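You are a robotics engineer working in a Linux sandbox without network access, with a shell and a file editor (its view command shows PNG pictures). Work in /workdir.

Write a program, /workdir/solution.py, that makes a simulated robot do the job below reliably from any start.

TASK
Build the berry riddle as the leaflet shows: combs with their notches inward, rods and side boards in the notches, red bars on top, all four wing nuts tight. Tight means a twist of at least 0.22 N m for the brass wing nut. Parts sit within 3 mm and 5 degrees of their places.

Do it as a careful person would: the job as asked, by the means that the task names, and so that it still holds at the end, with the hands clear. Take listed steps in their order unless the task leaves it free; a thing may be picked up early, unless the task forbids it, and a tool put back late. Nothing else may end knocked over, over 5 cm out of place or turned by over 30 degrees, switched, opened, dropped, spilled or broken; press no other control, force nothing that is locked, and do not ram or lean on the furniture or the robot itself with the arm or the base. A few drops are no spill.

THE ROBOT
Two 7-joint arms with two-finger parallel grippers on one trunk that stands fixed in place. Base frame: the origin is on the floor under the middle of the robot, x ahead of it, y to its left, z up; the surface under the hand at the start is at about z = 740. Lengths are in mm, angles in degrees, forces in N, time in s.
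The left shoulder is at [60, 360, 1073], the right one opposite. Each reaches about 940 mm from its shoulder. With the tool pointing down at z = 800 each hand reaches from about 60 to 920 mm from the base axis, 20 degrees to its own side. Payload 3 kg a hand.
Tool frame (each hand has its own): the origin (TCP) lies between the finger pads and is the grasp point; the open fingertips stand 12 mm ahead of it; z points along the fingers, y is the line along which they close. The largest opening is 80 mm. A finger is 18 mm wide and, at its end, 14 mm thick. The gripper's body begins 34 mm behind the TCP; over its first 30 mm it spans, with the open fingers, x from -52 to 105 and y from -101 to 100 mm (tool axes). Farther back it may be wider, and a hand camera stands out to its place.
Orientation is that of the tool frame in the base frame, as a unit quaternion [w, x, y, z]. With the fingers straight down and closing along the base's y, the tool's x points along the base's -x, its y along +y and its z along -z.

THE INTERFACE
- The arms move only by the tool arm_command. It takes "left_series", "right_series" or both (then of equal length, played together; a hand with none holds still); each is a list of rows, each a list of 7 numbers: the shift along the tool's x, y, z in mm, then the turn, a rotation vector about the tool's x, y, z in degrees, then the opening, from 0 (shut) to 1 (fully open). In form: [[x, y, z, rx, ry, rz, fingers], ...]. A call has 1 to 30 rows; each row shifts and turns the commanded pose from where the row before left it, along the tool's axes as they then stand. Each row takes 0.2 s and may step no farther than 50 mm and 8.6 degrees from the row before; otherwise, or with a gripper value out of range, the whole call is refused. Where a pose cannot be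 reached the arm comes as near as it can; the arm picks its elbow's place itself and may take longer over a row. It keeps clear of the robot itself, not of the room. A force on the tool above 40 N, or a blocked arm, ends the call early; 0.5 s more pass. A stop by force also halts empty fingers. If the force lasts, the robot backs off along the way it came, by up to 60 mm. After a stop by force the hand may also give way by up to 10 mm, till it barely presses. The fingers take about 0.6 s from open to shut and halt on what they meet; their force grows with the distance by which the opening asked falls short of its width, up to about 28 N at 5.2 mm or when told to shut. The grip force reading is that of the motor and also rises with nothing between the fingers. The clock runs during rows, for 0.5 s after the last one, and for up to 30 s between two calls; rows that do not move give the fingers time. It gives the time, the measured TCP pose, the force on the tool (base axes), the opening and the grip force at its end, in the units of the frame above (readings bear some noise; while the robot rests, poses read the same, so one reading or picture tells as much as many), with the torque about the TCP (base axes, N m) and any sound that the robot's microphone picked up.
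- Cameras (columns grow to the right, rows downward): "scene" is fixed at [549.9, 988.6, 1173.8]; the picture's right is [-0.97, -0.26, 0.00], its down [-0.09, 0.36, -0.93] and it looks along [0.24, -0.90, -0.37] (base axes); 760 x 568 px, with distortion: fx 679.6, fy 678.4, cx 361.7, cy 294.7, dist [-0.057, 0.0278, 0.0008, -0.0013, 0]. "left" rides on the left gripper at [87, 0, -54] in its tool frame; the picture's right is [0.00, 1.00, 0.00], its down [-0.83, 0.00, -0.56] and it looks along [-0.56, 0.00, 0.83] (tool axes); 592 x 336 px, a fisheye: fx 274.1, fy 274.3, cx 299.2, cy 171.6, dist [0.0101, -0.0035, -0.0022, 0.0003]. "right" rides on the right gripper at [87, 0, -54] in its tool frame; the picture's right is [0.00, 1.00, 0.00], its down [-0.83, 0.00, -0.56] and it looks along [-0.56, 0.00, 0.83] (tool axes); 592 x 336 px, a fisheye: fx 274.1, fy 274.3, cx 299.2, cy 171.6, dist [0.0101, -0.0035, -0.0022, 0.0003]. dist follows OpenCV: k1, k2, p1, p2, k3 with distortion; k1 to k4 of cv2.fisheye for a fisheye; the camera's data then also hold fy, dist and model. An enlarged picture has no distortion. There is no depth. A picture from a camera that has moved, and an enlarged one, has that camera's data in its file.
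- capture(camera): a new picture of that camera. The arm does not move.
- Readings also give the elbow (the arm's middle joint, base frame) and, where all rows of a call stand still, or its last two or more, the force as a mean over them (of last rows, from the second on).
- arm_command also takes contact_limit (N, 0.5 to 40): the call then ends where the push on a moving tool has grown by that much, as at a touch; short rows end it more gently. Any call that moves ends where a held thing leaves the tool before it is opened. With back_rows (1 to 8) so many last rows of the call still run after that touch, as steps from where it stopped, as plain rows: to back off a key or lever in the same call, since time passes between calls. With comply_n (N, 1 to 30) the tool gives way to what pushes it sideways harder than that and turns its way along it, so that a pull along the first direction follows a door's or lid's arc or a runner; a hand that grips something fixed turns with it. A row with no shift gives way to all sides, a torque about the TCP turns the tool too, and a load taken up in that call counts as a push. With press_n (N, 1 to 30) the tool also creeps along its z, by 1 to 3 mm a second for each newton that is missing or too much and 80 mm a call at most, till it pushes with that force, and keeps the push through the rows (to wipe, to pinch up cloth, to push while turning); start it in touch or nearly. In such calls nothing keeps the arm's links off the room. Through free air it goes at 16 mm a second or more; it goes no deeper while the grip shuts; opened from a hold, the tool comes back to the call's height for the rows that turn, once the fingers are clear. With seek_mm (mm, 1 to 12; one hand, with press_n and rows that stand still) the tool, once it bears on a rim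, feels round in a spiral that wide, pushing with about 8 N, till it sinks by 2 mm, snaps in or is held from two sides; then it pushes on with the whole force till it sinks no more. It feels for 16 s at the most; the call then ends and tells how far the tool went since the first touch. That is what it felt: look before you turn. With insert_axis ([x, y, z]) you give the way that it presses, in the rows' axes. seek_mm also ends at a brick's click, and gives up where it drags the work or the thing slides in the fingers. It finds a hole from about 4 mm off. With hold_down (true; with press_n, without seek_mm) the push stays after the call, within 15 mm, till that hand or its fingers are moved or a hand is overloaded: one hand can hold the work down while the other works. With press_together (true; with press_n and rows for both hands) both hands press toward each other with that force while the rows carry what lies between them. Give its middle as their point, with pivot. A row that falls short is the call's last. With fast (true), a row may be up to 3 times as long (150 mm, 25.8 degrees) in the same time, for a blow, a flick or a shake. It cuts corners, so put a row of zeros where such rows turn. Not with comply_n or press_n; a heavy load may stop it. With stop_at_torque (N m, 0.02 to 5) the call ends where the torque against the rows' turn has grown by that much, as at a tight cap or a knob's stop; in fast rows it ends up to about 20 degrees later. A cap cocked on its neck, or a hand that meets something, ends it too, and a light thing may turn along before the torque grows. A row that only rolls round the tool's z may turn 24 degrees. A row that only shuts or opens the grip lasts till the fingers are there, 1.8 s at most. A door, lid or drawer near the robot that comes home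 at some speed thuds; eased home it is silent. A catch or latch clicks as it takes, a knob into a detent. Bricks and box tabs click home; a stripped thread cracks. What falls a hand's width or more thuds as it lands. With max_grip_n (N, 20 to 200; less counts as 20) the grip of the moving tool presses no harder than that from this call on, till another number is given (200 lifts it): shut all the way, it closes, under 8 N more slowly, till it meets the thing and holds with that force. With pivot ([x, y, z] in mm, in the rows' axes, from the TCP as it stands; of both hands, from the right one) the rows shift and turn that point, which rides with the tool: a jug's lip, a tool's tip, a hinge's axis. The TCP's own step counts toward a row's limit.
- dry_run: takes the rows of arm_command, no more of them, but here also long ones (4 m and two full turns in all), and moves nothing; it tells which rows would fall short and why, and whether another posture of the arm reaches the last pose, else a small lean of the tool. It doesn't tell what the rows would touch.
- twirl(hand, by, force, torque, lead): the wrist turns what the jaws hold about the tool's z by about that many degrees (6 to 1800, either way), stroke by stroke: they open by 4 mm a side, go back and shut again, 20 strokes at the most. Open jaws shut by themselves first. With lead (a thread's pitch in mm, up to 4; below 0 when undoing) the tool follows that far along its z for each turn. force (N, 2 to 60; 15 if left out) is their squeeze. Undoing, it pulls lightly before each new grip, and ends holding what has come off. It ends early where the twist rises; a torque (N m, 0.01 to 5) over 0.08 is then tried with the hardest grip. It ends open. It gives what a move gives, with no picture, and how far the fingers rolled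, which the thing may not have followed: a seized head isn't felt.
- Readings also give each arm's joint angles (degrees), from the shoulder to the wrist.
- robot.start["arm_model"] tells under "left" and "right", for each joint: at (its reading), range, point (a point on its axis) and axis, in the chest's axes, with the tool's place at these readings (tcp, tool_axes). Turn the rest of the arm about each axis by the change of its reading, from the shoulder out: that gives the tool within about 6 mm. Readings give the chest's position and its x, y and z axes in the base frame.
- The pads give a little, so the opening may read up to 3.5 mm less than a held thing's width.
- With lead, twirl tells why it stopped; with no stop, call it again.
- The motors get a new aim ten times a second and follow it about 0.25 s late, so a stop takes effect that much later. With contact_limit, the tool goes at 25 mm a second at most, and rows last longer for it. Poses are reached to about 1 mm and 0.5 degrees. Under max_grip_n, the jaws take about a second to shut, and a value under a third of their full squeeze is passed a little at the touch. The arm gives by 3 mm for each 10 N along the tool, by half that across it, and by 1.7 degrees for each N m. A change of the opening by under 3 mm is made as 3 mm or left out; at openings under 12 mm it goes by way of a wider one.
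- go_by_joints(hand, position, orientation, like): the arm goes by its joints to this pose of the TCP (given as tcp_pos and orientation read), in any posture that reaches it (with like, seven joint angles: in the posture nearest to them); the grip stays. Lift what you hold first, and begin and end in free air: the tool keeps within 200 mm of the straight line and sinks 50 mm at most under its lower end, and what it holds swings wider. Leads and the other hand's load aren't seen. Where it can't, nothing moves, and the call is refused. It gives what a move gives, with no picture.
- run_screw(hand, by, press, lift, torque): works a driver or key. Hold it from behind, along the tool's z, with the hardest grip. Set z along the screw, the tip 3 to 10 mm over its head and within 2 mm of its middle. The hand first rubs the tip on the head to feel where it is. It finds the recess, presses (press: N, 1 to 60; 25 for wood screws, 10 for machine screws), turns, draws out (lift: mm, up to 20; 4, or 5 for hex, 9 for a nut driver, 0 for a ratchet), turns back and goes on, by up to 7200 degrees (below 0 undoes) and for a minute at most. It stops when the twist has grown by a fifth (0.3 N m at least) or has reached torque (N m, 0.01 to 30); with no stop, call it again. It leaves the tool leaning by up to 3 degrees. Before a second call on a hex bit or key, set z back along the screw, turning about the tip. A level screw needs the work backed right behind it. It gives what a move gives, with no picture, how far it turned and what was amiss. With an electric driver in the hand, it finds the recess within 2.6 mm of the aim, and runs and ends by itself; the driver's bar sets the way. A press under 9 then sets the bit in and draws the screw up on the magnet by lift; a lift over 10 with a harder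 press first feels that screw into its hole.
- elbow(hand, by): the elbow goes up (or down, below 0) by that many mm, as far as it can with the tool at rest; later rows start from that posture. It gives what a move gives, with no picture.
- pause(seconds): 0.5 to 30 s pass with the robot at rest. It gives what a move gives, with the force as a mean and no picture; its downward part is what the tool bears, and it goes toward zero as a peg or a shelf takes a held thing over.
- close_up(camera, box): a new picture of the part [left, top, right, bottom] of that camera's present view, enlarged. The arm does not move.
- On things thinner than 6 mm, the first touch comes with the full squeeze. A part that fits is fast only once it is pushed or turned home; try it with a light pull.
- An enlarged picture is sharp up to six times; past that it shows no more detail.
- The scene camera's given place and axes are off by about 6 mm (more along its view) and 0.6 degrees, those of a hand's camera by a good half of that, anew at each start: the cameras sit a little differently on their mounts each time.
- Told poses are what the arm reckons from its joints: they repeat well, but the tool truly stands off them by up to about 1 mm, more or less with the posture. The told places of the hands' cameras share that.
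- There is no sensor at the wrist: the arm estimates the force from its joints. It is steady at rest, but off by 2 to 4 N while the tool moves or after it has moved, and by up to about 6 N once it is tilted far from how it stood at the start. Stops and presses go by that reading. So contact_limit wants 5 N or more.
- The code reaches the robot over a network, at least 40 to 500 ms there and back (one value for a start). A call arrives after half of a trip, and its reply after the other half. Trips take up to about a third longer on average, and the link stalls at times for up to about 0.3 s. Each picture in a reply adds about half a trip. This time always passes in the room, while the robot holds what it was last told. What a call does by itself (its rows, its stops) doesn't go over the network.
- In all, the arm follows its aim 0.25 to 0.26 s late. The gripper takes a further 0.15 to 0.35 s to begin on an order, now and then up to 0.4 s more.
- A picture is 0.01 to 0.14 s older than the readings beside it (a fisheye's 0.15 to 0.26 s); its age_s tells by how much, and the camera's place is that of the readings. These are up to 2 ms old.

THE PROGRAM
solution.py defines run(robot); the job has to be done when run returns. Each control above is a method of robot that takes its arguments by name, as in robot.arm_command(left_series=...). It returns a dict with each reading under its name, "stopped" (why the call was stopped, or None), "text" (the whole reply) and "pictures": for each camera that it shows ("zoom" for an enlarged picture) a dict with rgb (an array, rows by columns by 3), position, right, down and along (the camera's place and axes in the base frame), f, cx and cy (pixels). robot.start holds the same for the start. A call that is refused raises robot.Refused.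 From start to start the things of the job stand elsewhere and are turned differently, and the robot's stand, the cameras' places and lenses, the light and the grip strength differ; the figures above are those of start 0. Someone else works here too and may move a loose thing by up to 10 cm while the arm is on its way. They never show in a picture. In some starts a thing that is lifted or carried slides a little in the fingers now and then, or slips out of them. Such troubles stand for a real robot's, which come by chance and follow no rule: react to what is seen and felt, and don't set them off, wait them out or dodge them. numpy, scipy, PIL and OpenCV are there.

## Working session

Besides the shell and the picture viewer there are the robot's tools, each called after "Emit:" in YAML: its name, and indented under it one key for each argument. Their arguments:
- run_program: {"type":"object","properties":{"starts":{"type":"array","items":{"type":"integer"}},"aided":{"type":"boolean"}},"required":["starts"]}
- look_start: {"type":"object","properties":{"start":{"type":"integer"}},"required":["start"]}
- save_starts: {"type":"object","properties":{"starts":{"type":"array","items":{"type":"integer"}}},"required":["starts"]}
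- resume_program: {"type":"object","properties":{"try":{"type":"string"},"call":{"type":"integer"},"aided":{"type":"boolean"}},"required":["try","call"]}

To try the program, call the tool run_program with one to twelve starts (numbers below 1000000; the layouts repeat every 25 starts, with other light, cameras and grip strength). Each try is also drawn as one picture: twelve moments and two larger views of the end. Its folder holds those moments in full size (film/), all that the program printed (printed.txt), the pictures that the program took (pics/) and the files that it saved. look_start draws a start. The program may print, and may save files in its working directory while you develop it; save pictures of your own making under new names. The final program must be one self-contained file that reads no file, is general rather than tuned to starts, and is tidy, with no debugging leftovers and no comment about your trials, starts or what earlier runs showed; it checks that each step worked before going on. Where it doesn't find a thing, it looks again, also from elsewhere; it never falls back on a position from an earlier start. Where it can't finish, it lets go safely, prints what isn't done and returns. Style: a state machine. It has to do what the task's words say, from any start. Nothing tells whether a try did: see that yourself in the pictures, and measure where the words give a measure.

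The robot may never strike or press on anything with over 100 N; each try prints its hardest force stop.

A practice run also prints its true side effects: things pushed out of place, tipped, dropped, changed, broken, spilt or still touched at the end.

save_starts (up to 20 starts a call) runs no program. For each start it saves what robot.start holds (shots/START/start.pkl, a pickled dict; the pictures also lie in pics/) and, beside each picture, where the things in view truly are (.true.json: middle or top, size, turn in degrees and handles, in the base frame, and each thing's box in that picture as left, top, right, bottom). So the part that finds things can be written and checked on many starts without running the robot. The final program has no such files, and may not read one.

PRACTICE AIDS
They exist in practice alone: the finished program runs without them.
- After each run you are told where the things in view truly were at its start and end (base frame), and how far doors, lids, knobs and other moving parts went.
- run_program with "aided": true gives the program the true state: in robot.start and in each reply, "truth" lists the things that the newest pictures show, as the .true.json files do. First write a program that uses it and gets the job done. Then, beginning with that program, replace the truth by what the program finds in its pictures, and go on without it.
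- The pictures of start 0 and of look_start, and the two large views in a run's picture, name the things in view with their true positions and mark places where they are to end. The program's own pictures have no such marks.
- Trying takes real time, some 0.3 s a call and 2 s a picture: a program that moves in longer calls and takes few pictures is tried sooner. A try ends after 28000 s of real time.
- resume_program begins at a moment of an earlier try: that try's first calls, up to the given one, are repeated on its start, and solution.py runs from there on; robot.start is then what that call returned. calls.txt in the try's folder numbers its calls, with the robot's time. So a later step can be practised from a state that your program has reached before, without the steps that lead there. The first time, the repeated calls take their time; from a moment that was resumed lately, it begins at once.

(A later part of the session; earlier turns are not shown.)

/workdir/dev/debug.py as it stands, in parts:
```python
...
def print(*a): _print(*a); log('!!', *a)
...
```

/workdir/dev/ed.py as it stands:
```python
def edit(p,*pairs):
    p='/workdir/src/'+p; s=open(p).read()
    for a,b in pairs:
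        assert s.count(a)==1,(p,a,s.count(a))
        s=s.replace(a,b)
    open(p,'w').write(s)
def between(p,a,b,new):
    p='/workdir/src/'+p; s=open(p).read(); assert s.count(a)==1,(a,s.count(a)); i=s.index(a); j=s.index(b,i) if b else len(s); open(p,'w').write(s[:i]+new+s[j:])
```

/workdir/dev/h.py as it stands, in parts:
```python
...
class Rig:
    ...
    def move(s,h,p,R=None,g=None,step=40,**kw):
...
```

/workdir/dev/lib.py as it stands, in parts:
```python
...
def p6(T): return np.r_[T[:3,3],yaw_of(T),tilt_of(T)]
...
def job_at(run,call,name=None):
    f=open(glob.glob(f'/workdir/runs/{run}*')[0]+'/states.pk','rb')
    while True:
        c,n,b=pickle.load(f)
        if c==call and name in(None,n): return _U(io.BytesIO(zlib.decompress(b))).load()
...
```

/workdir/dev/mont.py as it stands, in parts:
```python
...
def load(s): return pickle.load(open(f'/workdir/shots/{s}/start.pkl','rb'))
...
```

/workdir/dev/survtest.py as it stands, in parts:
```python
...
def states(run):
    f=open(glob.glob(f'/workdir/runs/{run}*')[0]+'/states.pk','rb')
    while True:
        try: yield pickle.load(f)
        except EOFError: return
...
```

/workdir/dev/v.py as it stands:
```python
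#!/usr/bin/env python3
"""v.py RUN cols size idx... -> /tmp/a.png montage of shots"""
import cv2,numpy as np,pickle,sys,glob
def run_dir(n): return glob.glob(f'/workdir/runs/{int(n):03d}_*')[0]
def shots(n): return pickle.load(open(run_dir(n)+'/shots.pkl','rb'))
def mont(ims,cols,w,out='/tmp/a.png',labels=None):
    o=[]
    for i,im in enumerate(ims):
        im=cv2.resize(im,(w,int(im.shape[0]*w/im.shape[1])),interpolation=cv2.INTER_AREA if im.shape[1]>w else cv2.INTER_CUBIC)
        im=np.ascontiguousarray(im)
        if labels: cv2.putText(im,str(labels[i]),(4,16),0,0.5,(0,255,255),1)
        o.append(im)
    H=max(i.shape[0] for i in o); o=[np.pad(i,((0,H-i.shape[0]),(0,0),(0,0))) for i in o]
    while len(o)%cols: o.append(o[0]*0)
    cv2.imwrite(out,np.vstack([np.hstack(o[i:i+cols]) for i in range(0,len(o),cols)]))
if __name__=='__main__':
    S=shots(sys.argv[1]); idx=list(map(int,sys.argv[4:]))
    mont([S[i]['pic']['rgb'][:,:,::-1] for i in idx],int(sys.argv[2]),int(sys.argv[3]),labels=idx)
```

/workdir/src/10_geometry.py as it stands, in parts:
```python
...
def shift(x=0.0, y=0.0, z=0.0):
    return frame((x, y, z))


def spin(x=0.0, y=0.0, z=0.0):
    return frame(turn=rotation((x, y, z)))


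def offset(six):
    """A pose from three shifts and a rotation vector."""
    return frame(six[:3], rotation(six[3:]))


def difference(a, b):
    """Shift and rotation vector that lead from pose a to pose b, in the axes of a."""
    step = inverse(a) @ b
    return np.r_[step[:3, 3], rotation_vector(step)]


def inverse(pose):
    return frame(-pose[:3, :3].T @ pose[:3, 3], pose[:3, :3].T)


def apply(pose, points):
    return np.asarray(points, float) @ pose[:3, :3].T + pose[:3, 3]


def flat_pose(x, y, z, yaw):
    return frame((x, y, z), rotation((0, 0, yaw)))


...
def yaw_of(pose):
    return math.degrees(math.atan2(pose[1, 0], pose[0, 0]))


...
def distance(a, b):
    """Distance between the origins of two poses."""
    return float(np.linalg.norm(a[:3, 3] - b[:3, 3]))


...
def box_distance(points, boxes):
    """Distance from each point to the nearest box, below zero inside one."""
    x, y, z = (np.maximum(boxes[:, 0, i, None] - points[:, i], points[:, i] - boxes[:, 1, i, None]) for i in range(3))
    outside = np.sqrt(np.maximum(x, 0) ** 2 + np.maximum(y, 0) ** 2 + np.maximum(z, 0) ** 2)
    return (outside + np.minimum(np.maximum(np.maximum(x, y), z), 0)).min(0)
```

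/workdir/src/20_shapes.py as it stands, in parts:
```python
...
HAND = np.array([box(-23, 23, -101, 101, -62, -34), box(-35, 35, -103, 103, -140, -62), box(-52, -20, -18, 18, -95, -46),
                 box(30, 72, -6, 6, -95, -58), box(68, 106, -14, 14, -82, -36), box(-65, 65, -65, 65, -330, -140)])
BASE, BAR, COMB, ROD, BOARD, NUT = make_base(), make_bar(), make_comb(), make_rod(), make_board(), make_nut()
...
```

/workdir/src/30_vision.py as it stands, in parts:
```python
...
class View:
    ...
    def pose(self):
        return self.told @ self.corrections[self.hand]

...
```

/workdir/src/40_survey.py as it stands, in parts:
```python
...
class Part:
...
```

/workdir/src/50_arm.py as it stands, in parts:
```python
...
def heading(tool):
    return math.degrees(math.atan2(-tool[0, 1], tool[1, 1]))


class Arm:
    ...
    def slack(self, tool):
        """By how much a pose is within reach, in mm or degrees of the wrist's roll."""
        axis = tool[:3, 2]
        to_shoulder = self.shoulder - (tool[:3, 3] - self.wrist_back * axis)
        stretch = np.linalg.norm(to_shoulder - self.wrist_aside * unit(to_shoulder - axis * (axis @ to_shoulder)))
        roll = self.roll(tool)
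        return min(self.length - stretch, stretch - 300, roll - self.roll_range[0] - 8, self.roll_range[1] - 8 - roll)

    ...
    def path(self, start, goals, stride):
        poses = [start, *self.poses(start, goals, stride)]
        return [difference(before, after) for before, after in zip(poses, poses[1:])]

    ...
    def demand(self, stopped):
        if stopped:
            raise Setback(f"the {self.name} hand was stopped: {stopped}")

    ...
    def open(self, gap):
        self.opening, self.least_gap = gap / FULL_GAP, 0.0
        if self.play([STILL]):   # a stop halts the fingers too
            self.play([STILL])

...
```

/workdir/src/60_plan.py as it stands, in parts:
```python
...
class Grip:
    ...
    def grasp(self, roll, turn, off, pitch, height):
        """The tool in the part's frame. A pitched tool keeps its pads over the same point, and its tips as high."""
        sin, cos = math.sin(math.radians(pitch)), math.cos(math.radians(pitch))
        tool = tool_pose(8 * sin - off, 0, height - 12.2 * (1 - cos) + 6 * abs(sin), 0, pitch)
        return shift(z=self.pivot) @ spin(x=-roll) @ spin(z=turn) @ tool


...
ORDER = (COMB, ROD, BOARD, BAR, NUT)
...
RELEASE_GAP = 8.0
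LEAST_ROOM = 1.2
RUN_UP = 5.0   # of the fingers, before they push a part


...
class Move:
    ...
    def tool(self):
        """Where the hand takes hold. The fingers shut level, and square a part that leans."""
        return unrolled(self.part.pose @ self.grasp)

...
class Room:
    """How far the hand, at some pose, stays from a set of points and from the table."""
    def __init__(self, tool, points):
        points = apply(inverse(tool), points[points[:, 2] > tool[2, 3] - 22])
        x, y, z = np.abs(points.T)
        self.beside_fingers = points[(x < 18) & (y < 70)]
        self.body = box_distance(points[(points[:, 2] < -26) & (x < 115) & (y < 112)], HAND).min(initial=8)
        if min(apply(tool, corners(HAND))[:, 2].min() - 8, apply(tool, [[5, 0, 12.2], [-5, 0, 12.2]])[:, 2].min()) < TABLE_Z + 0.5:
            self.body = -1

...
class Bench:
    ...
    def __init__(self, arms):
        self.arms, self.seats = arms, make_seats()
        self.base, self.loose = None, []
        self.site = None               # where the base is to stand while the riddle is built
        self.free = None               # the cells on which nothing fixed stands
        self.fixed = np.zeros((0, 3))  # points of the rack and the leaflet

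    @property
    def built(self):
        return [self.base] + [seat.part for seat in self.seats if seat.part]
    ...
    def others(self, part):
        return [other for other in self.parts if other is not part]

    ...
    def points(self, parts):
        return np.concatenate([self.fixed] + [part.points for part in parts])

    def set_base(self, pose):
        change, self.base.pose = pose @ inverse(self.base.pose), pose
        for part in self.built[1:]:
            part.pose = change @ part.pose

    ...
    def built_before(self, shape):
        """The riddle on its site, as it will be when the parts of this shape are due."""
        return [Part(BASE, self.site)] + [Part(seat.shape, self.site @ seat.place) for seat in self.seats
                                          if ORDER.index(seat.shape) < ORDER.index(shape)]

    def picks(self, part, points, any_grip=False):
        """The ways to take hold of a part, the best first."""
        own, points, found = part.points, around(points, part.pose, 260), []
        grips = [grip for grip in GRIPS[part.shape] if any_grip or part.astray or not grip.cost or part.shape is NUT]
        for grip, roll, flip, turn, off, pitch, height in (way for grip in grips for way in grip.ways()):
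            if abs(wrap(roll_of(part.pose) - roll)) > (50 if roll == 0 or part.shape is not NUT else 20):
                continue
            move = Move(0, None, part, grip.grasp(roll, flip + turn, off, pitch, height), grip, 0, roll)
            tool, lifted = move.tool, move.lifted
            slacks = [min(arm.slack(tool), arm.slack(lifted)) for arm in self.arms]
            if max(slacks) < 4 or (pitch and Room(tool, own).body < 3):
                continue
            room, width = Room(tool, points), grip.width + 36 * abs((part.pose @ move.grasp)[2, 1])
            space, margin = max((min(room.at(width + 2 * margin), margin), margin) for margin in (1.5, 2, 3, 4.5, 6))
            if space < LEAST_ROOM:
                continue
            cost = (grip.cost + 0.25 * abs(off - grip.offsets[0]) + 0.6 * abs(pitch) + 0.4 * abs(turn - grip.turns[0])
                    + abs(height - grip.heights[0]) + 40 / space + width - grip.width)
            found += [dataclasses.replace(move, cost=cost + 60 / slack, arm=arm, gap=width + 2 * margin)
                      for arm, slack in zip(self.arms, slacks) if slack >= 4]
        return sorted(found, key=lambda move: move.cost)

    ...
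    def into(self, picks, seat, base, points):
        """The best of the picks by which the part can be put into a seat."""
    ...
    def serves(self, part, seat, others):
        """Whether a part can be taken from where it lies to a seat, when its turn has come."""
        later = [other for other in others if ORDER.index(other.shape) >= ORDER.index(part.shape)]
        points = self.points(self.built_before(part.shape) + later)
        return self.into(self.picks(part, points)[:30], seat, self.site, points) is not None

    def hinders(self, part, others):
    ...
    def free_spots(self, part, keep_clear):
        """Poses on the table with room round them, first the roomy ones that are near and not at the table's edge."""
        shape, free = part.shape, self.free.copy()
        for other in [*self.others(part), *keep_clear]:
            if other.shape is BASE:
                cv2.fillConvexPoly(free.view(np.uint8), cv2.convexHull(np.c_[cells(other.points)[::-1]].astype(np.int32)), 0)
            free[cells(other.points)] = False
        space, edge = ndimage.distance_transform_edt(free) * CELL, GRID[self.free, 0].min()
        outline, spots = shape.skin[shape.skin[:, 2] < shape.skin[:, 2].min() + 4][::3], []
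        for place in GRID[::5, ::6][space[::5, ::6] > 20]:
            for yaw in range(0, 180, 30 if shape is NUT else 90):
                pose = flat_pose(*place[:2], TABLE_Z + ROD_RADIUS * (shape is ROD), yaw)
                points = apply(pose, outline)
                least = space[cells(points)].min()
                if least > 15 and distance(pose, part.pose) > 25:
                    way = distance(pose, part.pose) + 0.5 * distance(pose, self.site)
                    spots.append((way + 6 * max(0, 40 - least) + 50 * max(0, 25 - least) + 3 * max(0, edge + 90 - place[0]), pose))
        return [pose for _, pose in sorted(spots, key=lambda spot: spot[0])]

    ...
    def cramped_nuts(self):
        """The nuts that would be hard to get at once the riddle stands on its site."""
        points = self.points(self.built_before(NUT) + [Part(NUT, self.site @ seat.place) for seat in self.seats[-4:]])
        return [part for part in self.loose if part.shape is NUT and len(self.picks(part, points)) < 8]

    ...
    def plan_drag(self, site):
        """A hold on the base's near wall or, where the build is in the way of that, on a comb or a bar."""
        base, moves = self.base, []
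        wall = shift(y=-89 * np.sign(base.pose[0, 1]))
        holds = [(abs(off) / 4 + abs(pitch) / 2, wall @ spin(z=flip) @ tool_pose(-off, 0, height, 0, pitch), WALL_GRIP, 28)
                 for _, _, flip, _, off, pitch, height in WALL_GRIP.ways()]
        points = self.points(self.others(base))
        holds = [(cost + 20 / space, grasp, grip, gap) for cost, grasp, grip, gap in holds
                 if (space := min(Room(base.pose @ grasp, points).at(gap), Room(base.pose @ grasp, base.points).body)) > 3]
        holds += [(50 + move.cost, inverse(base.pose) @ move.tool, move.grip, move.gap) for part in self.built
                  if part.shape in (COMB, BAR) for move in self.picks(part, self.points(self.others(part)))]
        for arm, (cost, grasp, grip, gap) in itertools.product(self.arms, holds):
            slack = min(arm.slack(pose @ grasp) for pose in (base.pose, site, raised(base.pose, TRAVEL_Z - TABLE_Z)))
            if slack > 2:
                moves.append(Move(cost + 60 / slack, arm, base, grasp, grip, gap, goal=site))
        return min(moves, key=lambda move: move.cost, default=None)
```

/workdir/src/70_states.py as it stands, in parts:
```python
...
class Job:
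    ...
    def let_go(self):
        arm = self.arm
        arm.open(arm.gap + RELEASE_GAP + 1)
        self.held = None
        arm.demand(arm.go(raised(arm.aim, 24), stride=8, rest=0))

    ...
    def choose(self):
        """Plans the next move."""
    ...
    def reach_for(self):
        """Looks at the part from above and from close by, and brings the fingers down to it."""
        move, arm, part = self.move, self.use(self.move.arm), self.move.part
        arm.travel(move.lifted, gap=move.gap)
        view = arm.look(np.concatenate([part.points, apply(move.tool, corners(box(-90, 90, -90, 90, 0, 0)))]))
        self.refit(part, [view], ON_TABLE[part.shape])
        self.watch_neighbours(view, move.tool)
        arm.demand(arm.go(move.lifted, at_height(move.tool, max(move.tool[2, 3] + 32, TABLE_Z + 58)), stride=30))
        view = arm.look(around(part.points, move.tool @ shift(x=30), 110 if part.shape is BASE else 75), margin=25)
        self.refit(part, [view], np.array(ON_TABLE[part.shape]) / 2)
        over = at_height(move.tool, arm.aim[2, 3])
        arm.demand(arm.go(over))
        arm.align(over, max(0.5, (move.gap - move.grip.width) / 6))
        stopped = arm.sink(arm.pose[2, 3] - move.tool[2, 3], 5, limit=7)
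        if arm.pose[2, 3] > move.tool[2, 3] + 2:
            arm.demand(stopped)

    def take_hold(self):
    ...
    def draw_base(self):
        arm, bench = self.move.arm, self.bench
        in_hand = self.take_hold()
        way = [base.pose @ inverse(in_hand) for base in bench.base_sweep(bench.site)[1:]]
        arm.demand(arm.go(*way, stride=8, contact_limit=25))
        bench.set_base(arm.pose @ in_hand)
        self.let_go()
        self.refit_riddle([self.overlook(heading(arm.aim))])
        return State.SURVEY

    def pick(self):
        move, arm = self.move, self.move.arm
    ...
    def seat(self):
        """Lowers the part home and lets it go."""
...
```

View /tmp/a.png

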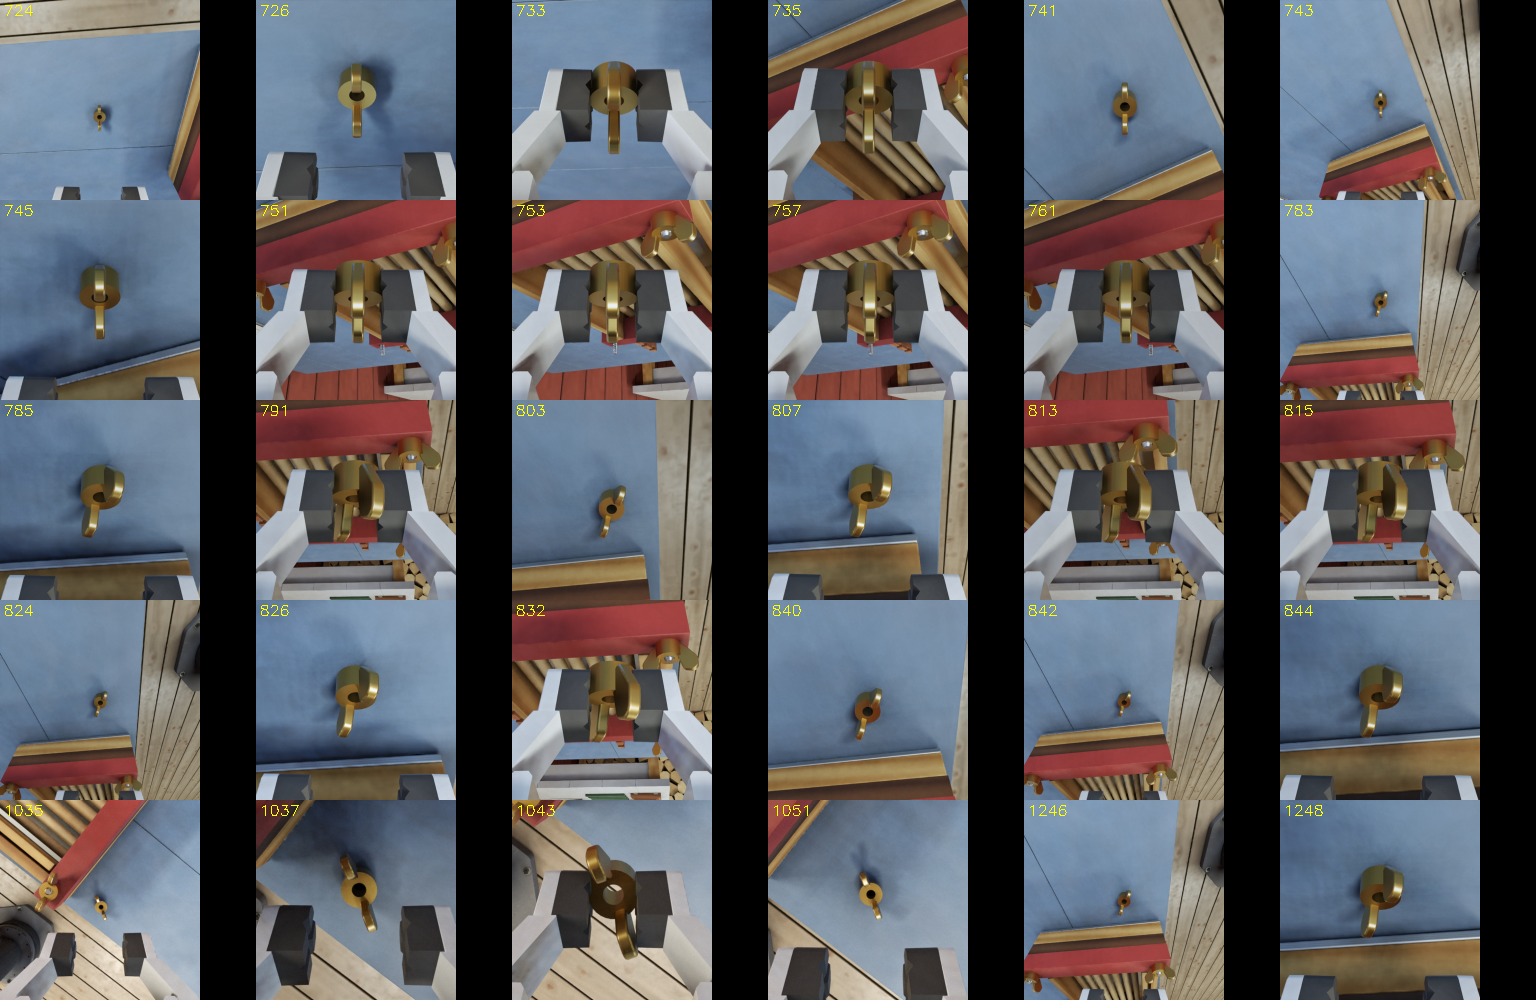

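```bash
cd /workdir; cat dev/lib.py | head -60; sed -n 350,372p solution.py; cat dev/plansim.py; ls runs | tail -40 | tr '\n' ' '
```

```text
import sys,glob; sys.path.insert(0,'/workdir/dev')
for _f in sorted(glob.glob('/workdir/src/*.py')): exec(compile(open(_f).read(),_f,'exec'))
from v import *
np.set_printoptions(precision=2,suppress=True,linewidth=200)
def draw(view,items,others=(),scale=1,im=None):
    if im is None: im=cv2.resize(view.rgb[:,:,::-1],None,fx=scale,fy=scale,interpolation=cv2.INTER_CUBIC).copy()
    for shape,pose in items:
        s=Scan(view,shape,pose,others)
        if not len(s.points): continue
        pl,w=s.peaks(2)
        for p,a,b in zip(s.pixels,pl,w):
            q=(p+0.5)*scale-0.5
            cv2.circle(im,(int(q[0]*16),int(q[1]*16)),14,(0,255,0) if abs(a)<1.2 and b>.25 else (255,0,255),-1,cv2.LINE_AA,4)
    return im
def p6(T): return np.r_[T[:3,3],yaw_of(T),tilt_of(T)]
def rect(view,T,u0,u1,v0,v1,s=8,grid=True):
    """picture of the plane z=0 of frame T"""
    us=np.arange(u0,u1,1/s); vs=np.arange(v1,v0,-1/s); U,Vv=np.meshgrid(us,vs)
    px,_=view.project(apply(T,np.c_[U.ravel(),Vv.ravel(),0*U.ravel()]))
    im=cv2.remap(view.rgb[:,:,::-1],px.reshape(*U.shape,2).astype(np.float32),None,cv2.INTER_CUBIC)
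    if grid:
        im=im.copy()
        for u in range(int(np.ceil(u0)),int(u1)):
            x=int(round((u-u0)*s)); cv2.line(im,(x,0),(x,10 if u%5==0 else 4),(255,255,255),1)
            if u%10==0: cv2.putText(im,str(u),(x-8,22),0,.35,(0,255,255),1)
        for v in range(int(np.ceil(v0)),int(v1)):
            y=int(round((v1-v)*s)); cv2.line(im,(0,y),(10 if v%5==0 else 4,y),(255,255,255),1)
            if v%10==0: cv2.putText(im,str(v),(12,y+3),0,.35,(0,255,255),1)
    return im
def edges_along(view,T,a,b,w,thr=2.0):
    a=np.array(a,float);b=np.array(b,float);w=np.array(w,float); L=np.linalg.norm(b-a); t=np.arange(0,L,0.05)
    P=a+np.outer(t/L,b-a); P=P[:,None]+np.linspace(-1,1,15)[None,:,None]*w
    px,_=view.project(apply(T,P.reshape(-1,3))); c=sample(view.lab,px.reshape(len(t),15,2)).mean(1)
    g=np.linalg.norm(ndimage.gaussian_filter1d(c,3,axis=0,order=1),axis=1)*20
    k=np.where((g>thr)&(g>=ndimage.maximum_filter1d(g,21)))[0]; ax=np.argmax(abs(b-a))
    return ' '.join('%.2f(%d)'%(P[i,7,ax],g[i]) for i in k)
import pickle
def load_views(path):
    out,truth=pickle.load(open(path,'rb')); cor={'left':np.eye(4),'right':np.eye(4)}; V=[]
    for tag,d in out:
        v=View.__new__(View); v.__dict__.update(d); v.corrections=cor; v.tag=tag; v.usual_cast=None
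        v.lab=cv2.cvtColor(cv2.GaussianBlur(v.rgb.astype(np.float32)/255,(0,0),0.7),cv2.COLOR_RGB2Lab); V.append(v)
    return V,truth,cor
NAMES={'riddle base':BASE,'birch rod':ROD,'notched comb':COMB,'side board':BOARD,'clamp bar':BAR,'brass wing nut':NUT}
def true_parts(truth):
    out=[]
    for t in truth:
        if t['name'] not in NAMES: continue
        s=NAMES[t['name']]; x,y,z=t['centre']
        out.append((s,flat_pose(x,y,z if s is ROD else z-t['size'][2]/2,t['yaw']+(90 if s in(COMB,BAR) else 0))))
    return out
SH={s.name:s for s in (BASE,BAR,COMB,ROD,BOARD,NUT,STUD)}; SH.update(studs=STUD,riddle=BASE)
def views(run):
    d=glob.glob(f'/workdir/runs/{run}*')[0]; f=open(d+'/views.pk','rb'); V={}
    while True:
        try: e=pickle.load(f)
        except EOFError:
            first={}
            for v in V.values():
                if 'usual_cast' not in v.__dict__:
    """In the tool's frame."""
    blocks = np.array([box(-9, 9, 0, 14.2, -7, 12.2), box(-9, 9, 6, 17.5, -11, -7), box(-9, 9, 8, 20.5, -15, -11),
                       box(-11, 11, 11, 27, -34, -15)]) + gap / 2 * Y
    return np.concatenate([blocks, blocks[:, ::-1] * -Y + blocks * (X + Z)])


# The gripper's body, the camera and the wrist, in the tool's frame.
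HAND = np.array([box(-23, 23, -101, 101, -62, -34), box(-35, 35, -103, 103, -140, -62), box(-52, -20, -18, 18, -95, -46),
                 box(30, 72, -6, 6, -95, -58), box(68, 106, -14, 14, -82, -36), box(-65, 65, -65, 65, -330, -140)])
BASE, BAR, COMB, ROD, BOARD, NUT = make_base(), make_bar(), make_comb(), make_rod(), make_board(), make_nut()
STUD = make_studs([(0, 0)])


# ---------------------------------------------------------------- fitting shapes to pictures

TABLE_TINT = np.array([0, -2.8, -11.0])


class View:
    """An enlarged (pinhole) picture, with the correction of its camera's told place."""

    def __init__(self, picture, corrections, hand, usual_cast):
        u, _, vt = np.linalg.svd(np.c_[picture["right"], picture["down"], picture["along"]])
from lib import *
import json,time,types
def setup(s):
    st=pickle.load(open(f'shots/{s}/start.pkl','rb')); rb=types.SimpleNamespace(start=st)
    cor={'left':np.eye(4),'right':np.eye(4)}; arms=[Arm(rb,n,dict(st),cor) for n in cor]
    seen={}
    for f in glob.glob(f'shots/{s}/pics/*.true.json'):
        d=json.load(open(f)); d=d['things'] if isinstance(d,dict) else d
        for t in d: seen[(t['name'],*t['centre'])]=t
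    P=[Part(*p) for p in true_parts(seen.values())]
    B=Bench(arms); B.base=[p for p in P if p.shape is BASE][0]; B.loose=[p for p in P if p.shape is not BASE]
    x,y=GRID[...,0],GRID[...,1]; rails=((abs(x-700)<8)|(abs(x-840)<8))&(y>160)&(y<450)
    B.free=(x>560)&(x<960)&(abs(y)<640)&~rails; B.fixed=GRID[rails]+16*Z
    return B
def desc(m): return '%s:%s o%.0f p%.0f g%.0f c%.0f'%(m.part.shape.name,m.arm.name[0],(inverse(m.grasp)[0,3]),np.degrees(np.arcsin(m.grasp[2,0])),m.gap-m.grip.width,m.cost)
def sim(s):
    B=setup(s); t=time.time(); out=[f'{s} n{len(B.loose)}']; B.choose_site(); out.append('y%.0f'%B.site[1,3])
    for _ in range(9):
        blk,rack=B.in_the_way(B.site)
        blk=list(dict.fromkeys(B.cramped_nuts()+blk))
        if not blk: break
        for p in sorted(blk,key=lambda p:p.shape is not NUT):
            m=B.plan_park(p,B.seats_by_need(p)[0],B.base_sweep(B.site))
            if m: break
        if not m: out.append('NOPARK '+str([p.shape.name for p in blk])); break
        p.pose=m.goal; out.append('park %s %s (%.0f,%.0f,%.0f)'%(p.shape.name,m.arm.name[0],*m.goal[:2,3],yaw_of(m.goal)))
    m=B.plan_drag(B.site); out.append('drag c%.0f'%m.cost if m else 'NODRAG'); B.set_base(B.site)
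    for _ in range(25):
        seats=B.next_seats()
        if not seats: break
        have=[p for p in B.loose if p.shape is seats[0].shape]
        if not have: seats[0].part=Part(seats[0].shape,B.base.pose@seats[0].place); continue
        m=B.plan_build(seats[:1] if seats[0].shape is ROD else seats)
        if m:
            m.seat.part=m.part; m.part.pose=m.goal; B.loose.remove(m.part)
            if m.cost-3*m.short>30: out.append(desc(m))
            continue
        for p in have:
            m=B.plan_park(p,seats[0])
            if m: break
        if not m: out.append('STUCK '+seats[0].shape.name); break
        p.pose=m.goal; out.append('relay %s %s (%.0f,%.0f,%.0f)'%(p.shape.name,m.arm.name[0],*m.goal[:2,3],yaw_of(m.goal)))
    return '; '.join(out)+' t%.0f'%(time.time()-t)
if __name__=='__main__':
    for s in (map(int,sys.argv[1:]) if sys.argv[1:] else range(25)): print(sim(s).replace('park ','').replace('board','bd'),flush=True)
033_start73 033_start74 033_start75 033_start76 033_start77 033_start78 034_start79 034_start80 034_start81 034_start82 034_start83 034_start84 034_start85 034_start86 034_start87 034_start88 034_start89 034_start90 035_start91 035_start92 035_start93 035_start94 035_start95 035_start96 035_start97 035_start98 035_start99 036_start96 037_start100 037_start101 037_start102 037_start103 037_start104 037_start105 037_start106 037_start107 037_start108 037_start109 037_start110 037_start111 
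```

```bash
cd /workdir; grep -h -A1 "^PICK.* nut at" runs/03[345]*/log.txt | grep "^PICK" | awk '{print}' | python3 -c "
import sys,re
for l in sys.stdin:
    v=re.findall(r'\[([^\]]*)\]',l); a,b,g=[list(map(float,x.split())) for x in v[:3]]
    if b[2]<745 and a[4]<10: print(l.split()[4][0],'(%.0f %.0f)->(%.0f %.0f y%.0f) g%.1f,%.1f'%(a[0],a[1],b[0],b[1],b[3],g[0],g[2]),end='; ')
"; echo; grep -c "^PICK.* nut at" runs/03[34]*/log.txt | sed 's/.*start//; s/.log.txt//' | tr '\n' ' '; grep -n "def job_at" -A22 dev/lib.py; grep "^PICK.* nut at\|^CHOOSE" runs/033_start75/log.txt | tail -12 | cut -c1-200
```

```text
r (638 -202)->(620 -184 y30) g3.0,19.0; r (632 -159)->(600 -172 y60) g0.0,13.6; r (628 -204)->(610 -184 y-150) g3.0,19.0; r (625 -199)->(600 -220 y60) g3.0,19.0; r (608 -181)->(610 -208 y-120) g0.0,13.6; r (608 -185)->(600 -220 y60) g0.0,13.6; r (654 -221)->(620 -184 y30) g0.0,18.0; r (667 -227)->(670 -196 y-60) g-4.0,15.0; r (683 -174)->(620 -196 y60) g0.0,13.6; r (704 -193)->(600 -196 y-120) g0.0,13.6; r (684 -241)->(620 -196 y60) g0.0,13.6; r (627 -227)->(620 -196 y60) g1.1,14.5; r (704 -211)->(620 -184 y30) g3.0,19.0; r (695 -287)->(620 -196 y60) g1.1,14.5; r (620 -195)->(600 -220 y60) g1.1,14.5; r (679 -208)->(620 -184 y-150) g3.0,19.0; r (686 -195)->(620 -196 y30) g0.0,13.6; r (658 -209)->(620 -184 y30) g3.0,19.0; r (620 -216)->(610 176 y-30) g-4.0,15.0; r (617 -164)->(620 -196 y60) g0.0,13.6; r (673 -225)->(620 -196 y60) g1.1,14.5; r (611 -188)->(610 176 y120) g0.0,13.6; r (699 -180)->(620 -184 y30) g0.0,13.6; l (628 -139)->(640 176 y120) g0.0,13.6; l (641 176)->(620 200 y150) g0.0,13.6; r (646 -219)->(620 -196 y-150) g0.0,18.0; r (621 -196)->(630 -172 y-120) g1.8,14.8; r (631 -172)->(620 -196 y-120) g1.8,14.8; r (622 -159)->(620 -184 y60) g0.0,13.6; r (679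 -146)->(620 -184 y30) g-9.0,17.3; r (665 -208)->(620 -184 y-150) g3.0,19.0; r (731 -238)->(620 -196 y60) g1.1,14.5; l (621 -195)->(610 -172 y60) g-4.0,15.0; l (612 -172)->(620 -196 y60) g-4.0,15.0; l (620 -196)->(630 -172 y60) g-6.0,14.2; r (621 -222)->(610 -196 y60) g1.8,14.8; r (642 -192)->(610 -184 y30) g3.0,19.0; r (663 -233)->(620 -196 y60) g1.8,14.8; r (645 -222)->(620 -196 y30) g-6.0,14.2; r (620 -197)->(630 -172 y60) g1.8,14.8; r (632 -159)->(600 -172 y60) g0.0,13.6; r (629 -204)->(660 -208 y30) g0.0,18.0; r (634 -269)->(620 -196 y-150) g3.0,19.0; r (622 -197)->(630 -172 y-120) g1.8,14.8; r (630 -172)->(620 -196 y-120) g1.8,14.8; 
71:0 72:7 73:0 74:7 75:2 76:5 77:7 78:7 79:6 80:5 81:7 82:5 83:5 84:5 85:5 86:6 87:5 88:7 89:7 90:5 82:def job_at(run,call,name=None):
83-    f=open(glob.glob(f'/workdir/runs/{run}*')[0]+'/states.pk','rb')
84-    while True:
85-        c,n,b=pickle.load(f)
86-        if c==call and name in(None,n): return _U(io.BytesIO(zlib.decompress(b))).load()
87-def bench_map(B):
88-    im=np.dstack([B.free*120]*3).astype(np.uint8); im[cells(B.fixed)]=(0,0,255)
89-    for p in B.parts: im[cells(p.points)]=255
90-    return im[::-1,::-1]
CHOOSE c201 t442 r458
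CHOOSE c222 t481 r504
CHOOSE c249 t537 r537
CHOOSE c267 t565 r576
CHOOSE c295 t619 r604
CHOOSE c318 t656 r656
CHOOSE c343 t703 r685
CHOOSE c369 t740 r722
CHOOSE c400 t802 r791
CHOOSE c413 t838 r837
CHOOSE c426 t879 r899
CHOOSE c439 t915 r953
```

```bash
cd /workdir; cat > /tmp/c.py <<'EOF'
from lib import *
import time
def scene(nut=(630,-172,60),base=(679,-2,-91)):
    f=open('/workdir/runs/034_start85/states.pk','rb'); C=[]
    while True:
        try: c,n,b=pickle.load(f)
        except EOFError: break
        if n=='CHOOSE': C.append(c)
    j=job_at('034_start85',C[-1],'CHOOSE'); b=j.bench
    y=base[2]+180*round((yaw_of(b.base.pose)-base[2])/180)
    b.set_base(flat_pose(base[0],base[1],740,y))
    for s in b.seats[-4:]:
        s.twist=1
        if s.part.pose[0,3]>700 and s.part.pose[1,3]>0: p=s.part; s.part=None; b.loose.append(p); p.pose=flat_pose(nut[0],nut[1],740,nut[2])
        elif s.part.pose[0,3]<700 and s.part.pose[1,3]<0: s.part.pose=flat_pose(*s.part.pose[:3,3],13)
    j.parkings=0; j.setbacks=0
    return j,p
def desc(m): return '%s pitch %.0f head %.0f g%s gap %.0f cost %.0f'%(m.arm.name,np.degrees(np.arcsin(-m.grasp[2,0])),heading(m.tool),inverse(m.grasp)[:3,3].round(1),m.gap,m.cost)
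if __name__=='__main__':
  for nut in ((630,-172,60),(620,-196,60),(621,-197,60),(622,-198,62)):
    j,p=scene(nut); b=j.bench; pts=b.points(b.others(p))
    print(nut,p6(b.site),[p6(s.part.pose) for s in b.seats[-4:] if s.part])
    for m in b.picks(p,pts)[:6]:
        near={q.shape.name+'%.0f'%q.pose[0,3]:round(box_distance(apply(inverse(m.tool),q.points),HAND).min(),1) for q in b.built}
        print('  ',desc(m),'slack %.1f'%m.arm.slack(m.tool),'body %.1f'%Room(m.tool,pts).body,{k:float(v) for k,v in near.items() if v<12})
    t=time.time(); s=j.choose(); print(s,desc(j.move),p6(j.move.goal),time.time()-t)
EOF
./py /tmp/c.py
```

```text
(630, -172, 60) [679.   0. 740.  90.   0.] [array([ 759.7 , -121.32,  817.75,  128.89,    0.  ]), array([ 593.8 , -118.85,  818.29,   13.  ,    0.  ]), array([597.62, 117.5 , 817.39, 174.01,   0.  ])]
   right pitch 15 head 82 g[ 1.8  0.  14.8] gap 28 cost 44 slack 137.1 body 1.5 {'bar677': 1.5}
   right pitch 15 head 82 g[ 2.6  0.  17.6] gap 28 cost 63 slack 137.1 body 2.1 {'bar677': 2.1}
State.PICK right pitch 15 head 82 g[ 1.8  0.  14.8] gap 28 cost 46 [ 620. -196.  740.   60.    0.] 1.0706665515899658
(620, -196, 60) [679.   0. 740.  90.   0.] [array([ 759.7 , -121.32,  817.75,  128.89,    0.  ]), array([ 593.8 , -118.85,  818.29,   13.  ,    0.  ]), array([597.62, 117.5 , 817.39, 174.01,   0.  ])]
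   right pitch 10 head 60 g[ 1.1  0.  14.5] gap 28 cost 13 slack 154.8 body 8.0 {}
   right pitch -0 head 82 g[ 0.   0.  13.6] gap 28 cost 16 slack 135.3 body 8.0 {'bar677': 10.0}
   right pitch 15 head 60 g[ 1.8  0.  14.8] gap 28 cost 16 slack 154.8 body 8.0 {}
   right pitch 10 head 82 g[ 1.1 -0.  14.5] gap 28 cost 22 slack 135.2 body 8.0 {}
   right pitch 15 head 82 g[ 1.8  0.  14.8] gap 28 cost 25 slack 135.1 body 8.0 {}
   right pitch -0 head 60 g[ 0.   0.  13.6] gap 28 cost 34 slack 154.7 body 1.2 {'bar677': 1.2, 'nut594': 5.0}
State.PICK left pitch -0 head 60 g[ 0.   0.  13.6] gap 28 cost 53 [764.05 114.53 818.    29.     0.  ] 0.0848696231842041
(621, -197, 60) [679.   0. 740.  90.   0.] [array([ 759.7 , -121.32,  817.75,  128.89,    0.  ]), array([ 593.8 , -118.85,  818.29,   13.  ,    0.  ]), array([597.62, 117.5 , 817.39, 174.01,   0.  ])]
   right pitch 10 head 60 g[ 1.1  0.  14.5] gap 28 cost 13 slack 154.9 body 8.0 {}
   right pitch -0 head 82 g[ 0.   0.  13.6] gap 28 cost 16 slack 135.2 body 8.0 {'bar677': 10.9}
   right pitch 15 head 60 g[ 1.8  0.  14.8] gap 28 cost 16 slack 154.9 body 8.0 {}
   right pitch 10 head 82 g[ 1.1 -0.  14.5] gap 28 cost 22 slack 135.1 body 8.0 {}
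   right pitch 15 head 82 g[ 1.8  0.  14.8] gap 28 cost 25 slack 135.0 body 8.0 {}
   right pitch -0 head 60 g[ 0.   0.  13.6] gap 28 cost 26 slack 154.8 body 1.6 {'bar677': 1.6, 'nut594': 5.3}
State.PICK left pitch -0 head 60 g[ 0.   0.  13.6] gap 28 cost 45 [764.05 114.53 818.    29.     0.  ] 0.0826864242553711
(622, -198, 62) [679.   0. 740.  90.   0.] [array([ 759.7 , -121.32,  817.75,  128.89,    0.  ]), array([ 593.8 , -118.85,  818.29,   13.  ,    0.  ]), array([597.62, 117.5 , 817.39, 174.01,   0.  ])]
   right pitch -0 head 62 g[ 0.   0.  13.6] gap 28 cost 10 slack 155.1 body 4.3 {'bar677': 4.3, 'nut594': 8.3}
   right pitch 10 head 62 g[ 1.1  0.  14.5] gap 28 cost 13 slack 155.0 body 8.0 {}
   right pitch -0 head 84 g[ 0.   0.  13.6] gap 28 cost 16 slack 133.1 body 8.0 {}
   right pitch 15 head 62 g[ 1.8  0.  14.8] gap 28 cost 16 slack 154.9 body 8.0 {}
   right pitch 10 head 84 g[ 1.1 -0.  14.5] gap 28 cost 22 slack 133.0 body 8.0 {}
   left pitch -0 head 62 g[ 0.   0.  13.6] gap 28 cost 24 slack 4.2 body 4.3 {'bar677': 4.3, 'nut594': 8.3}
State.PICK left pitch -0 head 62 g[ 0.   0.  13.6] gap 28 cost 33 [764.05 114.53 818.    29.     0.  ] 0.08639645576477051
```

```bash
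cd /workdir; cat > /tmp/e.py <<'EOF'
import sys; sys.path.insert(0,'dev')
from ed import edit
edit('60_plan.py',
('''LEAST_ROOM = 1.2
''','''LEAST_ROOM = 1.2
BODY_MARGIN = 2.5   # the gripper's body needs so much more room than the fingers
'''),
('''        self.body = box_distance(points[(points[:, 2] < -26) & (x < 115) & (y < 112)], HAND).min(initial=8)
''','''        self.body = box_distance(points[(points[:, 2] < -26) & (x < 115) & (y < 112)], HAND).min(initial=10) - BODY_MARGIN
'''),
('''            if max(slacks) < 4 or (pitch and Room(tool, own).body < 3):
''','''            if max(slacks) < 4 or (pitch and Room(tool, own).body < 0.5):
'''),
('''Room(base.pose @ grasp, base.points).body)) > 3]''','''Room(base.pose @ grasp, base.points).body + BODY_MARGIN)) > 3]'''),
('''        """The riddle on its site, as it will be when the parts of this shape are due."""
        return [Part(BASE, self.site)] + [Part(seat.shape, self.site @ seat.place) for seat in self.seats
                                          if ORDER.index(seat.shape) < ORDER.index(shape)]
''','''        """The riddle on its site, as it may be when a part of this shape is due."""
        return [Part(BASE, self.site)] + [Part(seat.shape, self.site @ seat.place) for seat in self.seats
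                                          if ORDER.index(seat.shape) < ORDER.index(shape) or shape is NUT]
'''),
('''        """Whether a part can be taken from where it lies to a seat, when its turn has come."""
        later = [other for other in others if ORDER.index(other.shape) >= ORDER.index(part.shape)]
        points = self.points(self.built_before(part.shape) + later)
        return self.into(self.picks(part, points)[:30], seat, self.site, points) is not None
''','''        """Whether a part can be taken to a seat when its turn has come, even if it lies a little off."""
        later = [other for other in others if ORDER.index(other.shape) >= ORDER.index(part.shape)]
        points, turn = self.points(self.built_before(part.shape) + later), 6 * (part.shape is NUT)
        strays = (Part(part.shape, shift(x, y) @ part.pose @ spin(z=turn * np.sign(x))) for x in (-3, 3) for y in (-3, 3))
        return all(self.into(self.picks(stray, points)[:30], seat, self.site, points) for stray in strays)
'''),
('''        points = self.points(self.built_before(NUT) + [Part(NUT, self.site @ seat.place) for seat in self.seats[-4:]])
''','''        points = self.points(self.built_before(NUT))
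'''))
EOF
python3 /tmp/e.py; cat > /tmp/d.py <<'EOF'
import sys; sys.path.insert(0,'/tmp')
from c import *
from multiprocessing import Pool
def one(seed):
    r=np.random.default_rng(seed)
    sy=r.choice([0,0,0,0,r.uniform(-30,30)])
    j,p=scene((r.uniform(605,715),r.uniform(-330,-175)+min(sy,0),r.uniform(0,360)),(r.uniform(678,686),sy+r.uniform(-4,4),r.uniform(-91.3,-89.5)))
    b=j.bench; b.site=flat_pose(679,sy,740,yaw_of(b.site)); out=['%d y%.0f (%.0f %.0f %.0f)'%(seed,sy,*p.pose[:2,3],yaw_of(p.pose))]; t=time.time()
    for k in range(5):
        s=j.choose(); m=j.move
        if s.name=='DRAW_BASE': b.set_base(b.site); out.append('drag(%.0f %.0f)'%tuple(b.site[:2,3])); continue
        if s.name!='PICK': out.append('FAIL'); break
        pts=b.points(b.others(p))
        if m.seat: out.append('BUILD %s b%.1f s%.0f'%(m.arm.name[0],Room(m.tool,pts).body,m.arm.slack(m.tool))); break
        out.append('%s->(%.0f %.0f %.0f) b%.1f/%.1f s%.0f'%(m.arm.name[0],*m.goal[:2,3],yaw_of(m.goal),Room(m.tool,pts).body,Room(m.goal@m.grasp,pts).body,m.arm.slack(m.goal@m.grasp)))
        p.pose=m.goal@offset([*r.normal(0,1.3,2),0,0,0,r.normal(0,3)])
    else: out.append('LOOP')
    return ' '.join(out)+' t%.0f'%(time.time()-t)
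if __name__=='__main__':
    with Pool(6) as P:
        for l in P.imap(one,range(int(sys.argv[1]))): print(l,flush=True)
EOF
nproc; cat py; OMP_NUM_THREADS=1 timeout 550 ./py /tmp/d.py 36
```

```text
2
#!/bin/bash
PYTHONPATH=/workdir/dev:$PYTHONPATH exec python3 "$@"
0 y0 (610 -327 -67) l->(750 188 -120) b7.5/4.3 s22 BUILD l b7.5 s76 t23
1 y0 (621 -183 112) l->(750 236 -30) b7.5/7.5 s28 BUILD l b7.5 s96 t21
2 y0 (695 -316 -144) r->(620 200 120) b7.5/7.5 s6 BUILD l b5.8 s152 t21
3 y0 (693 -240 34) r->(620 200 -60) b1.7/5.5 s6 BUILD l b5.8 s155 t25
4 y27 (712 -317 -141) r->(620 -196 -150) b7.5/7.5 s147 BUILD l b7.5 s9 t22
5 y0 (662 -286 19) r->(620 200 -60) b7.5/5.7 s6 BUILD l b3.8 s154 t22
6 y0 (646 -272 -5) l->(750 188 -120) b7.5/4.3 s22 BUILD l b7.5 s75 t23
7 y0 (690 -295 108) r->(620 200 120) b7.5/7.5 s6 BUILD l b7.5 s154 t20
8 y0 (640 -208 -47) r->(600 -208 -150) b5.0/7.5 s7 BUILD l b6.9 s20 t29
9 y22 (671 -209 -102) r->(610 -196 -150) b7.5/7.5 s146 BUILD l b7.5 s17 t34
10 y0 (696 -307 -175) r->(620 200 120) b7.5/3.2 s6 BUILD l b6.4 s155 t22
11 y0 (671 -326 53) r->(620 200 -60) b7.5/7.5 s6 BUILD l b4.4 s150 t22
12 y-15 (626 -317 126) l->(750 176 60) b7.5/4.3 s15 BUILD l b7.5 s75 t14
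13 y22 (694 -289 28) r->(610 -208 30) b7.5/6.6 s126 BUILD l b7.5 s15 t32
14 y0 (682 -197 -129) r->(610 200 120) b7.5/6.4 s17 BUILD l b7.5 s147 t26
15 y0 (643 -323 -154) r->(620 200 120) b7.5/2.7 s6 BUILD l b7.5 s155 t26
16 y4 (615 -276 -136) r->(610 -208 -150) b7.5/7.5 s148 BUILD l b6.4 s9 t21
17 y0 (666 -273 77) l->(750 236 -30) b7.5/7.5 s23 BUILD l b5.0 s127 t39
18 y0 (636 -317 -11) r->(620 200 -60) b7.5/5.0 s6 BUILD l b6.1 s154 t21
19 y0 (635 -321 112) r->(620 200 120) b7.5/4.7 s6 BUILD l b7.5 s155 t22
20 y0 (618 -249 147) BUILD l b7.4 s19 t0
21 y0 (683 -316 -133) r->(620 200 120) b7.5/7.5 s6 BUILD l b5.9 s153 t25
22 y0 (615 -229 165) r->(610 212 60) b7.5/2.0 s6 BUILD l b7.4 s97 t26
23 y0 (619 -312 -125) l->(780 224 -120) b7.5/2.3 s15 BUILD l b7.5 s64 t45
24 y0 (668 -252 -157) l->(750 188 90) b7.5/4.3 s29 BUILD l b7.5 s92 t27
25 y-20 (629 -293 1) l->(750 176 -120) b7.5/7.5 s10 BUILD l b7.5 s71 t14
26 y0 (612 -220 -67) l->(750 200 120) b3.7/3.5 s19 BUILD l b7.5 s91 t23
27 y0 (618 -280 -25) l->(750 188 -120) b7.5/7.5 s37 BUILD l b7.5 s76 t27
28 y0 (689 -325 18) r->(620 200 -60) b7.5/2.7 s6 BUILD l b7.5 s152 t28
29 y0 (662 -289 47) l->(750 236 -30) b7.5/7.5 s28 BUILD l b4.6 s126 t38
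30 y0 (615 -238 -78) BUILD l b6.1 s15 t0
31 y0 (679 -257 -116) r->(620 200 120) b7.5/6.9 s6 BUILD l b7.5 s150 t26
32 y-20 (646 -300 -113) l->(790 212 180) b7.5/7.5 s10 BUILD l b6.9 s51 t27
33 y0 (705 -291 -148) r->(620 200 120) b7.5/3.4 s6 BUILD l b7.5 s154 t23
34 y0 (632 -229 174) l->(750 188 60) b4.8/4.3 s15 BUILD l b6.7 s76 t23
35 y-10 (708 -193 35) r->(630 188 -120) b7.5/2.5 s25 BUILD l b7.5 s121 t15
```

```bash
cd /workdir; cat > /tmp/e.py <<'EOF'
import sys; sys.path.insert(0,'dev')
from ed import edit
edit('60_plan.py',
('''        self.fixed = np.zeros((0, 3))  # points of the rack and the leaflet
''','''        self.fixed = np.zeros((0, 3))  # points of the rack and the leaflet
        self.vacated = []              # the places from which parts had to be moved
        self.blocked = []              # the poses on the way to which a hand met something
'''),
('''            if max(slacks) < 4 or (pitch and Room(tool, own).body < 0.5):
                continue
''','''            if (max(slacks) < 4 or (pitch and Room(tool, own).body < 0.5)
                    or any(np.abs(difference(tool, other)).max() < 6 for other in self.blocked)):
                continue
'''),
('''                if least > 15 and distance(pose, part.pose) > 25:
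''','''                if least > 15 and all(distance(pose, other) > 25 for other in [part.pose, *self.vacated]):
'''))
edit('70_states.py',
('''        if arm.pose[2, 3] > move.tool[2, 3] + 2:
            arm.demand(stopped)
''','''        if stopped and arm.pose[2, 3] > move.tool[2, 3] + 2:
            self.bench.blocked.append(move.tool)
            arm.demand(stopped)
'''),
('''        self.let_go()
        self.surveys = 0
        if self.unsure:
''','''        self.let_go()
        self.surveys = 0
        self.bench.vacated.append(self.origin)
        if self.unsure:
'''))
EOF
python3 /tmp/e.py; cat >> dev/lib.py <<'EOF'
_job_at=job_at
def job_at(*a):
    j=_job_at(*a)
    for k in ('vacated','blocked'): j.bench.__dict__.setdefault(k,[])
    for s in j.bench.seats: s.__dict__.setdefault('twist',1.0*s.__dict__.get('tight',0))
    return j
EOF
grep -n "def distance" -A4 src/10*.py; (OMP_NUM_THREADS=1 ./py dev/plansim.py 0 1 2 3 4 5 6 7 8 9 10 11 12 > /tmp/p1.txt 2>&1 &) ; OMP_NUM_THREADS=1 timeout 570 ./py dev/plansim.py 13 14 15 16 17 18 19 20 21 22 23 24 > /tmp/p2.txt 2>&1; sleep 5; cat /tmp/p1.txt /tmp/p2.txt
```

```text
91:def distance(a, b):
92-    """Distance between the origins of two poses."""
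93-    return float(np.linalg.norm(a[:3, 3] - b[:3, 3]))
94-
95-
0 n15; y0; nut r (600,-220,30); bd r (720,-328,180); bd l (600,296,-90); drag c4 t8
1 n15; y0; bd r (720,-352,180); bd l (610,296,-90); drag c4; relay nut r (600,-220,30) t10
2 n15; y0; bd r (720,-340,180); bd l (600,296,-90); drag c6; relay nut r (600,-220,30) t9
3 n15; y0; nut r (600,-220,30); bd r (700,-280,-90); bd l (610,284,-90); drag c15 t16
4 n15; y0; nut r (600,-220,30); bd r (670,-292,-90); bd l (600,296,-90); drag c5; relay bar r (840,-328,90) t9
5 n15; y0; bd r (680,-292,-90); bd l (600,296,-90); drag c7; nut:r o2 p-15 g12 c33 t3
6 n15; y0; bd r (720,-352,180); bd l (600,296,-90); drag c8; nut:r o2 p-15 g12 c33; relay nut r (730,-196,60) t7
7 n15; y0; bd r (620,-292,-90); bd r (790,-424,180); drag c5; relay nut r (700,-220,60) t7
8 n15; y0; nut r (600,-220,30); bd r (730,-388,180); bd r (730,-436,180); drag c4; comb:r o-34 p0 g4 c36 t12
9 n15; y0; bd r (660,-424,-90); bd r (600,-292,-90); drag c4; relay nut r (680,-220,60) t7
10 n15; y0; bd l (600,296,-90); bd r (660,-292,-90); drag c4; relay nut r (650,-196,-60) t5
13 n15; y0; nut r (650,-220,90); nut r (600,-220,30); bd l (600,296,-90); bd r (680,-292,-90); drag c8 t14
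14 n15; y0; bd r (680,-376,-90); bd l (600,296,-90); drag c6; relay nut r (670,-208,-60) t6
15 n15; y0; nut r (600,-220,30); bd r (710,-328,180); bd r (730,-472,180); drag c4 t14
16 n15; y0; bd r (660,-352,-90); bd l (600,296,-90); drag c4; nut:r o1 p-10 g12 c30; relay nut r (670,-220,60) t9
17 n15; y0; bd r (660,-388,-90); bd l (600,296,-90); drag c4; relay nut r (600,-220,30) t10
18 n15; y0; bd l (600,296,-90); bd r (690,-388,-90); drag c6 t3
19 n15; y0; bd r (680,-292,-90); bd l (600,296,-90); drag c5; comb:r o-36 p12 g6 c36; bar:r o42 p12 g12 c45 t3
20 n15; y0; bd r (720,-340,180); bd r (730,-448,180); drag c4; relay nut r (600,-220,30) t8
21 n15; y0; nut r (600,-220,30); bd r (720,-340,180); bd l (610,296,-90); drag c8 t11
22 n15; y0; bd r (730,-424,180); bd r (730,-472,180); drag c4; nut:r o2 p-15 g12 c38 t3
23 n15; y0; bd r (660,-400,-90); bd l (600,296,-90); drag c4; nut:r o2 p-15 g12 c34 t3
24 n15; y0; nut r (680,-244,0); bd l (600,296,-90); bd r (650,-412,-90); drag c5; relay nut r (600,-220,30) t9
```

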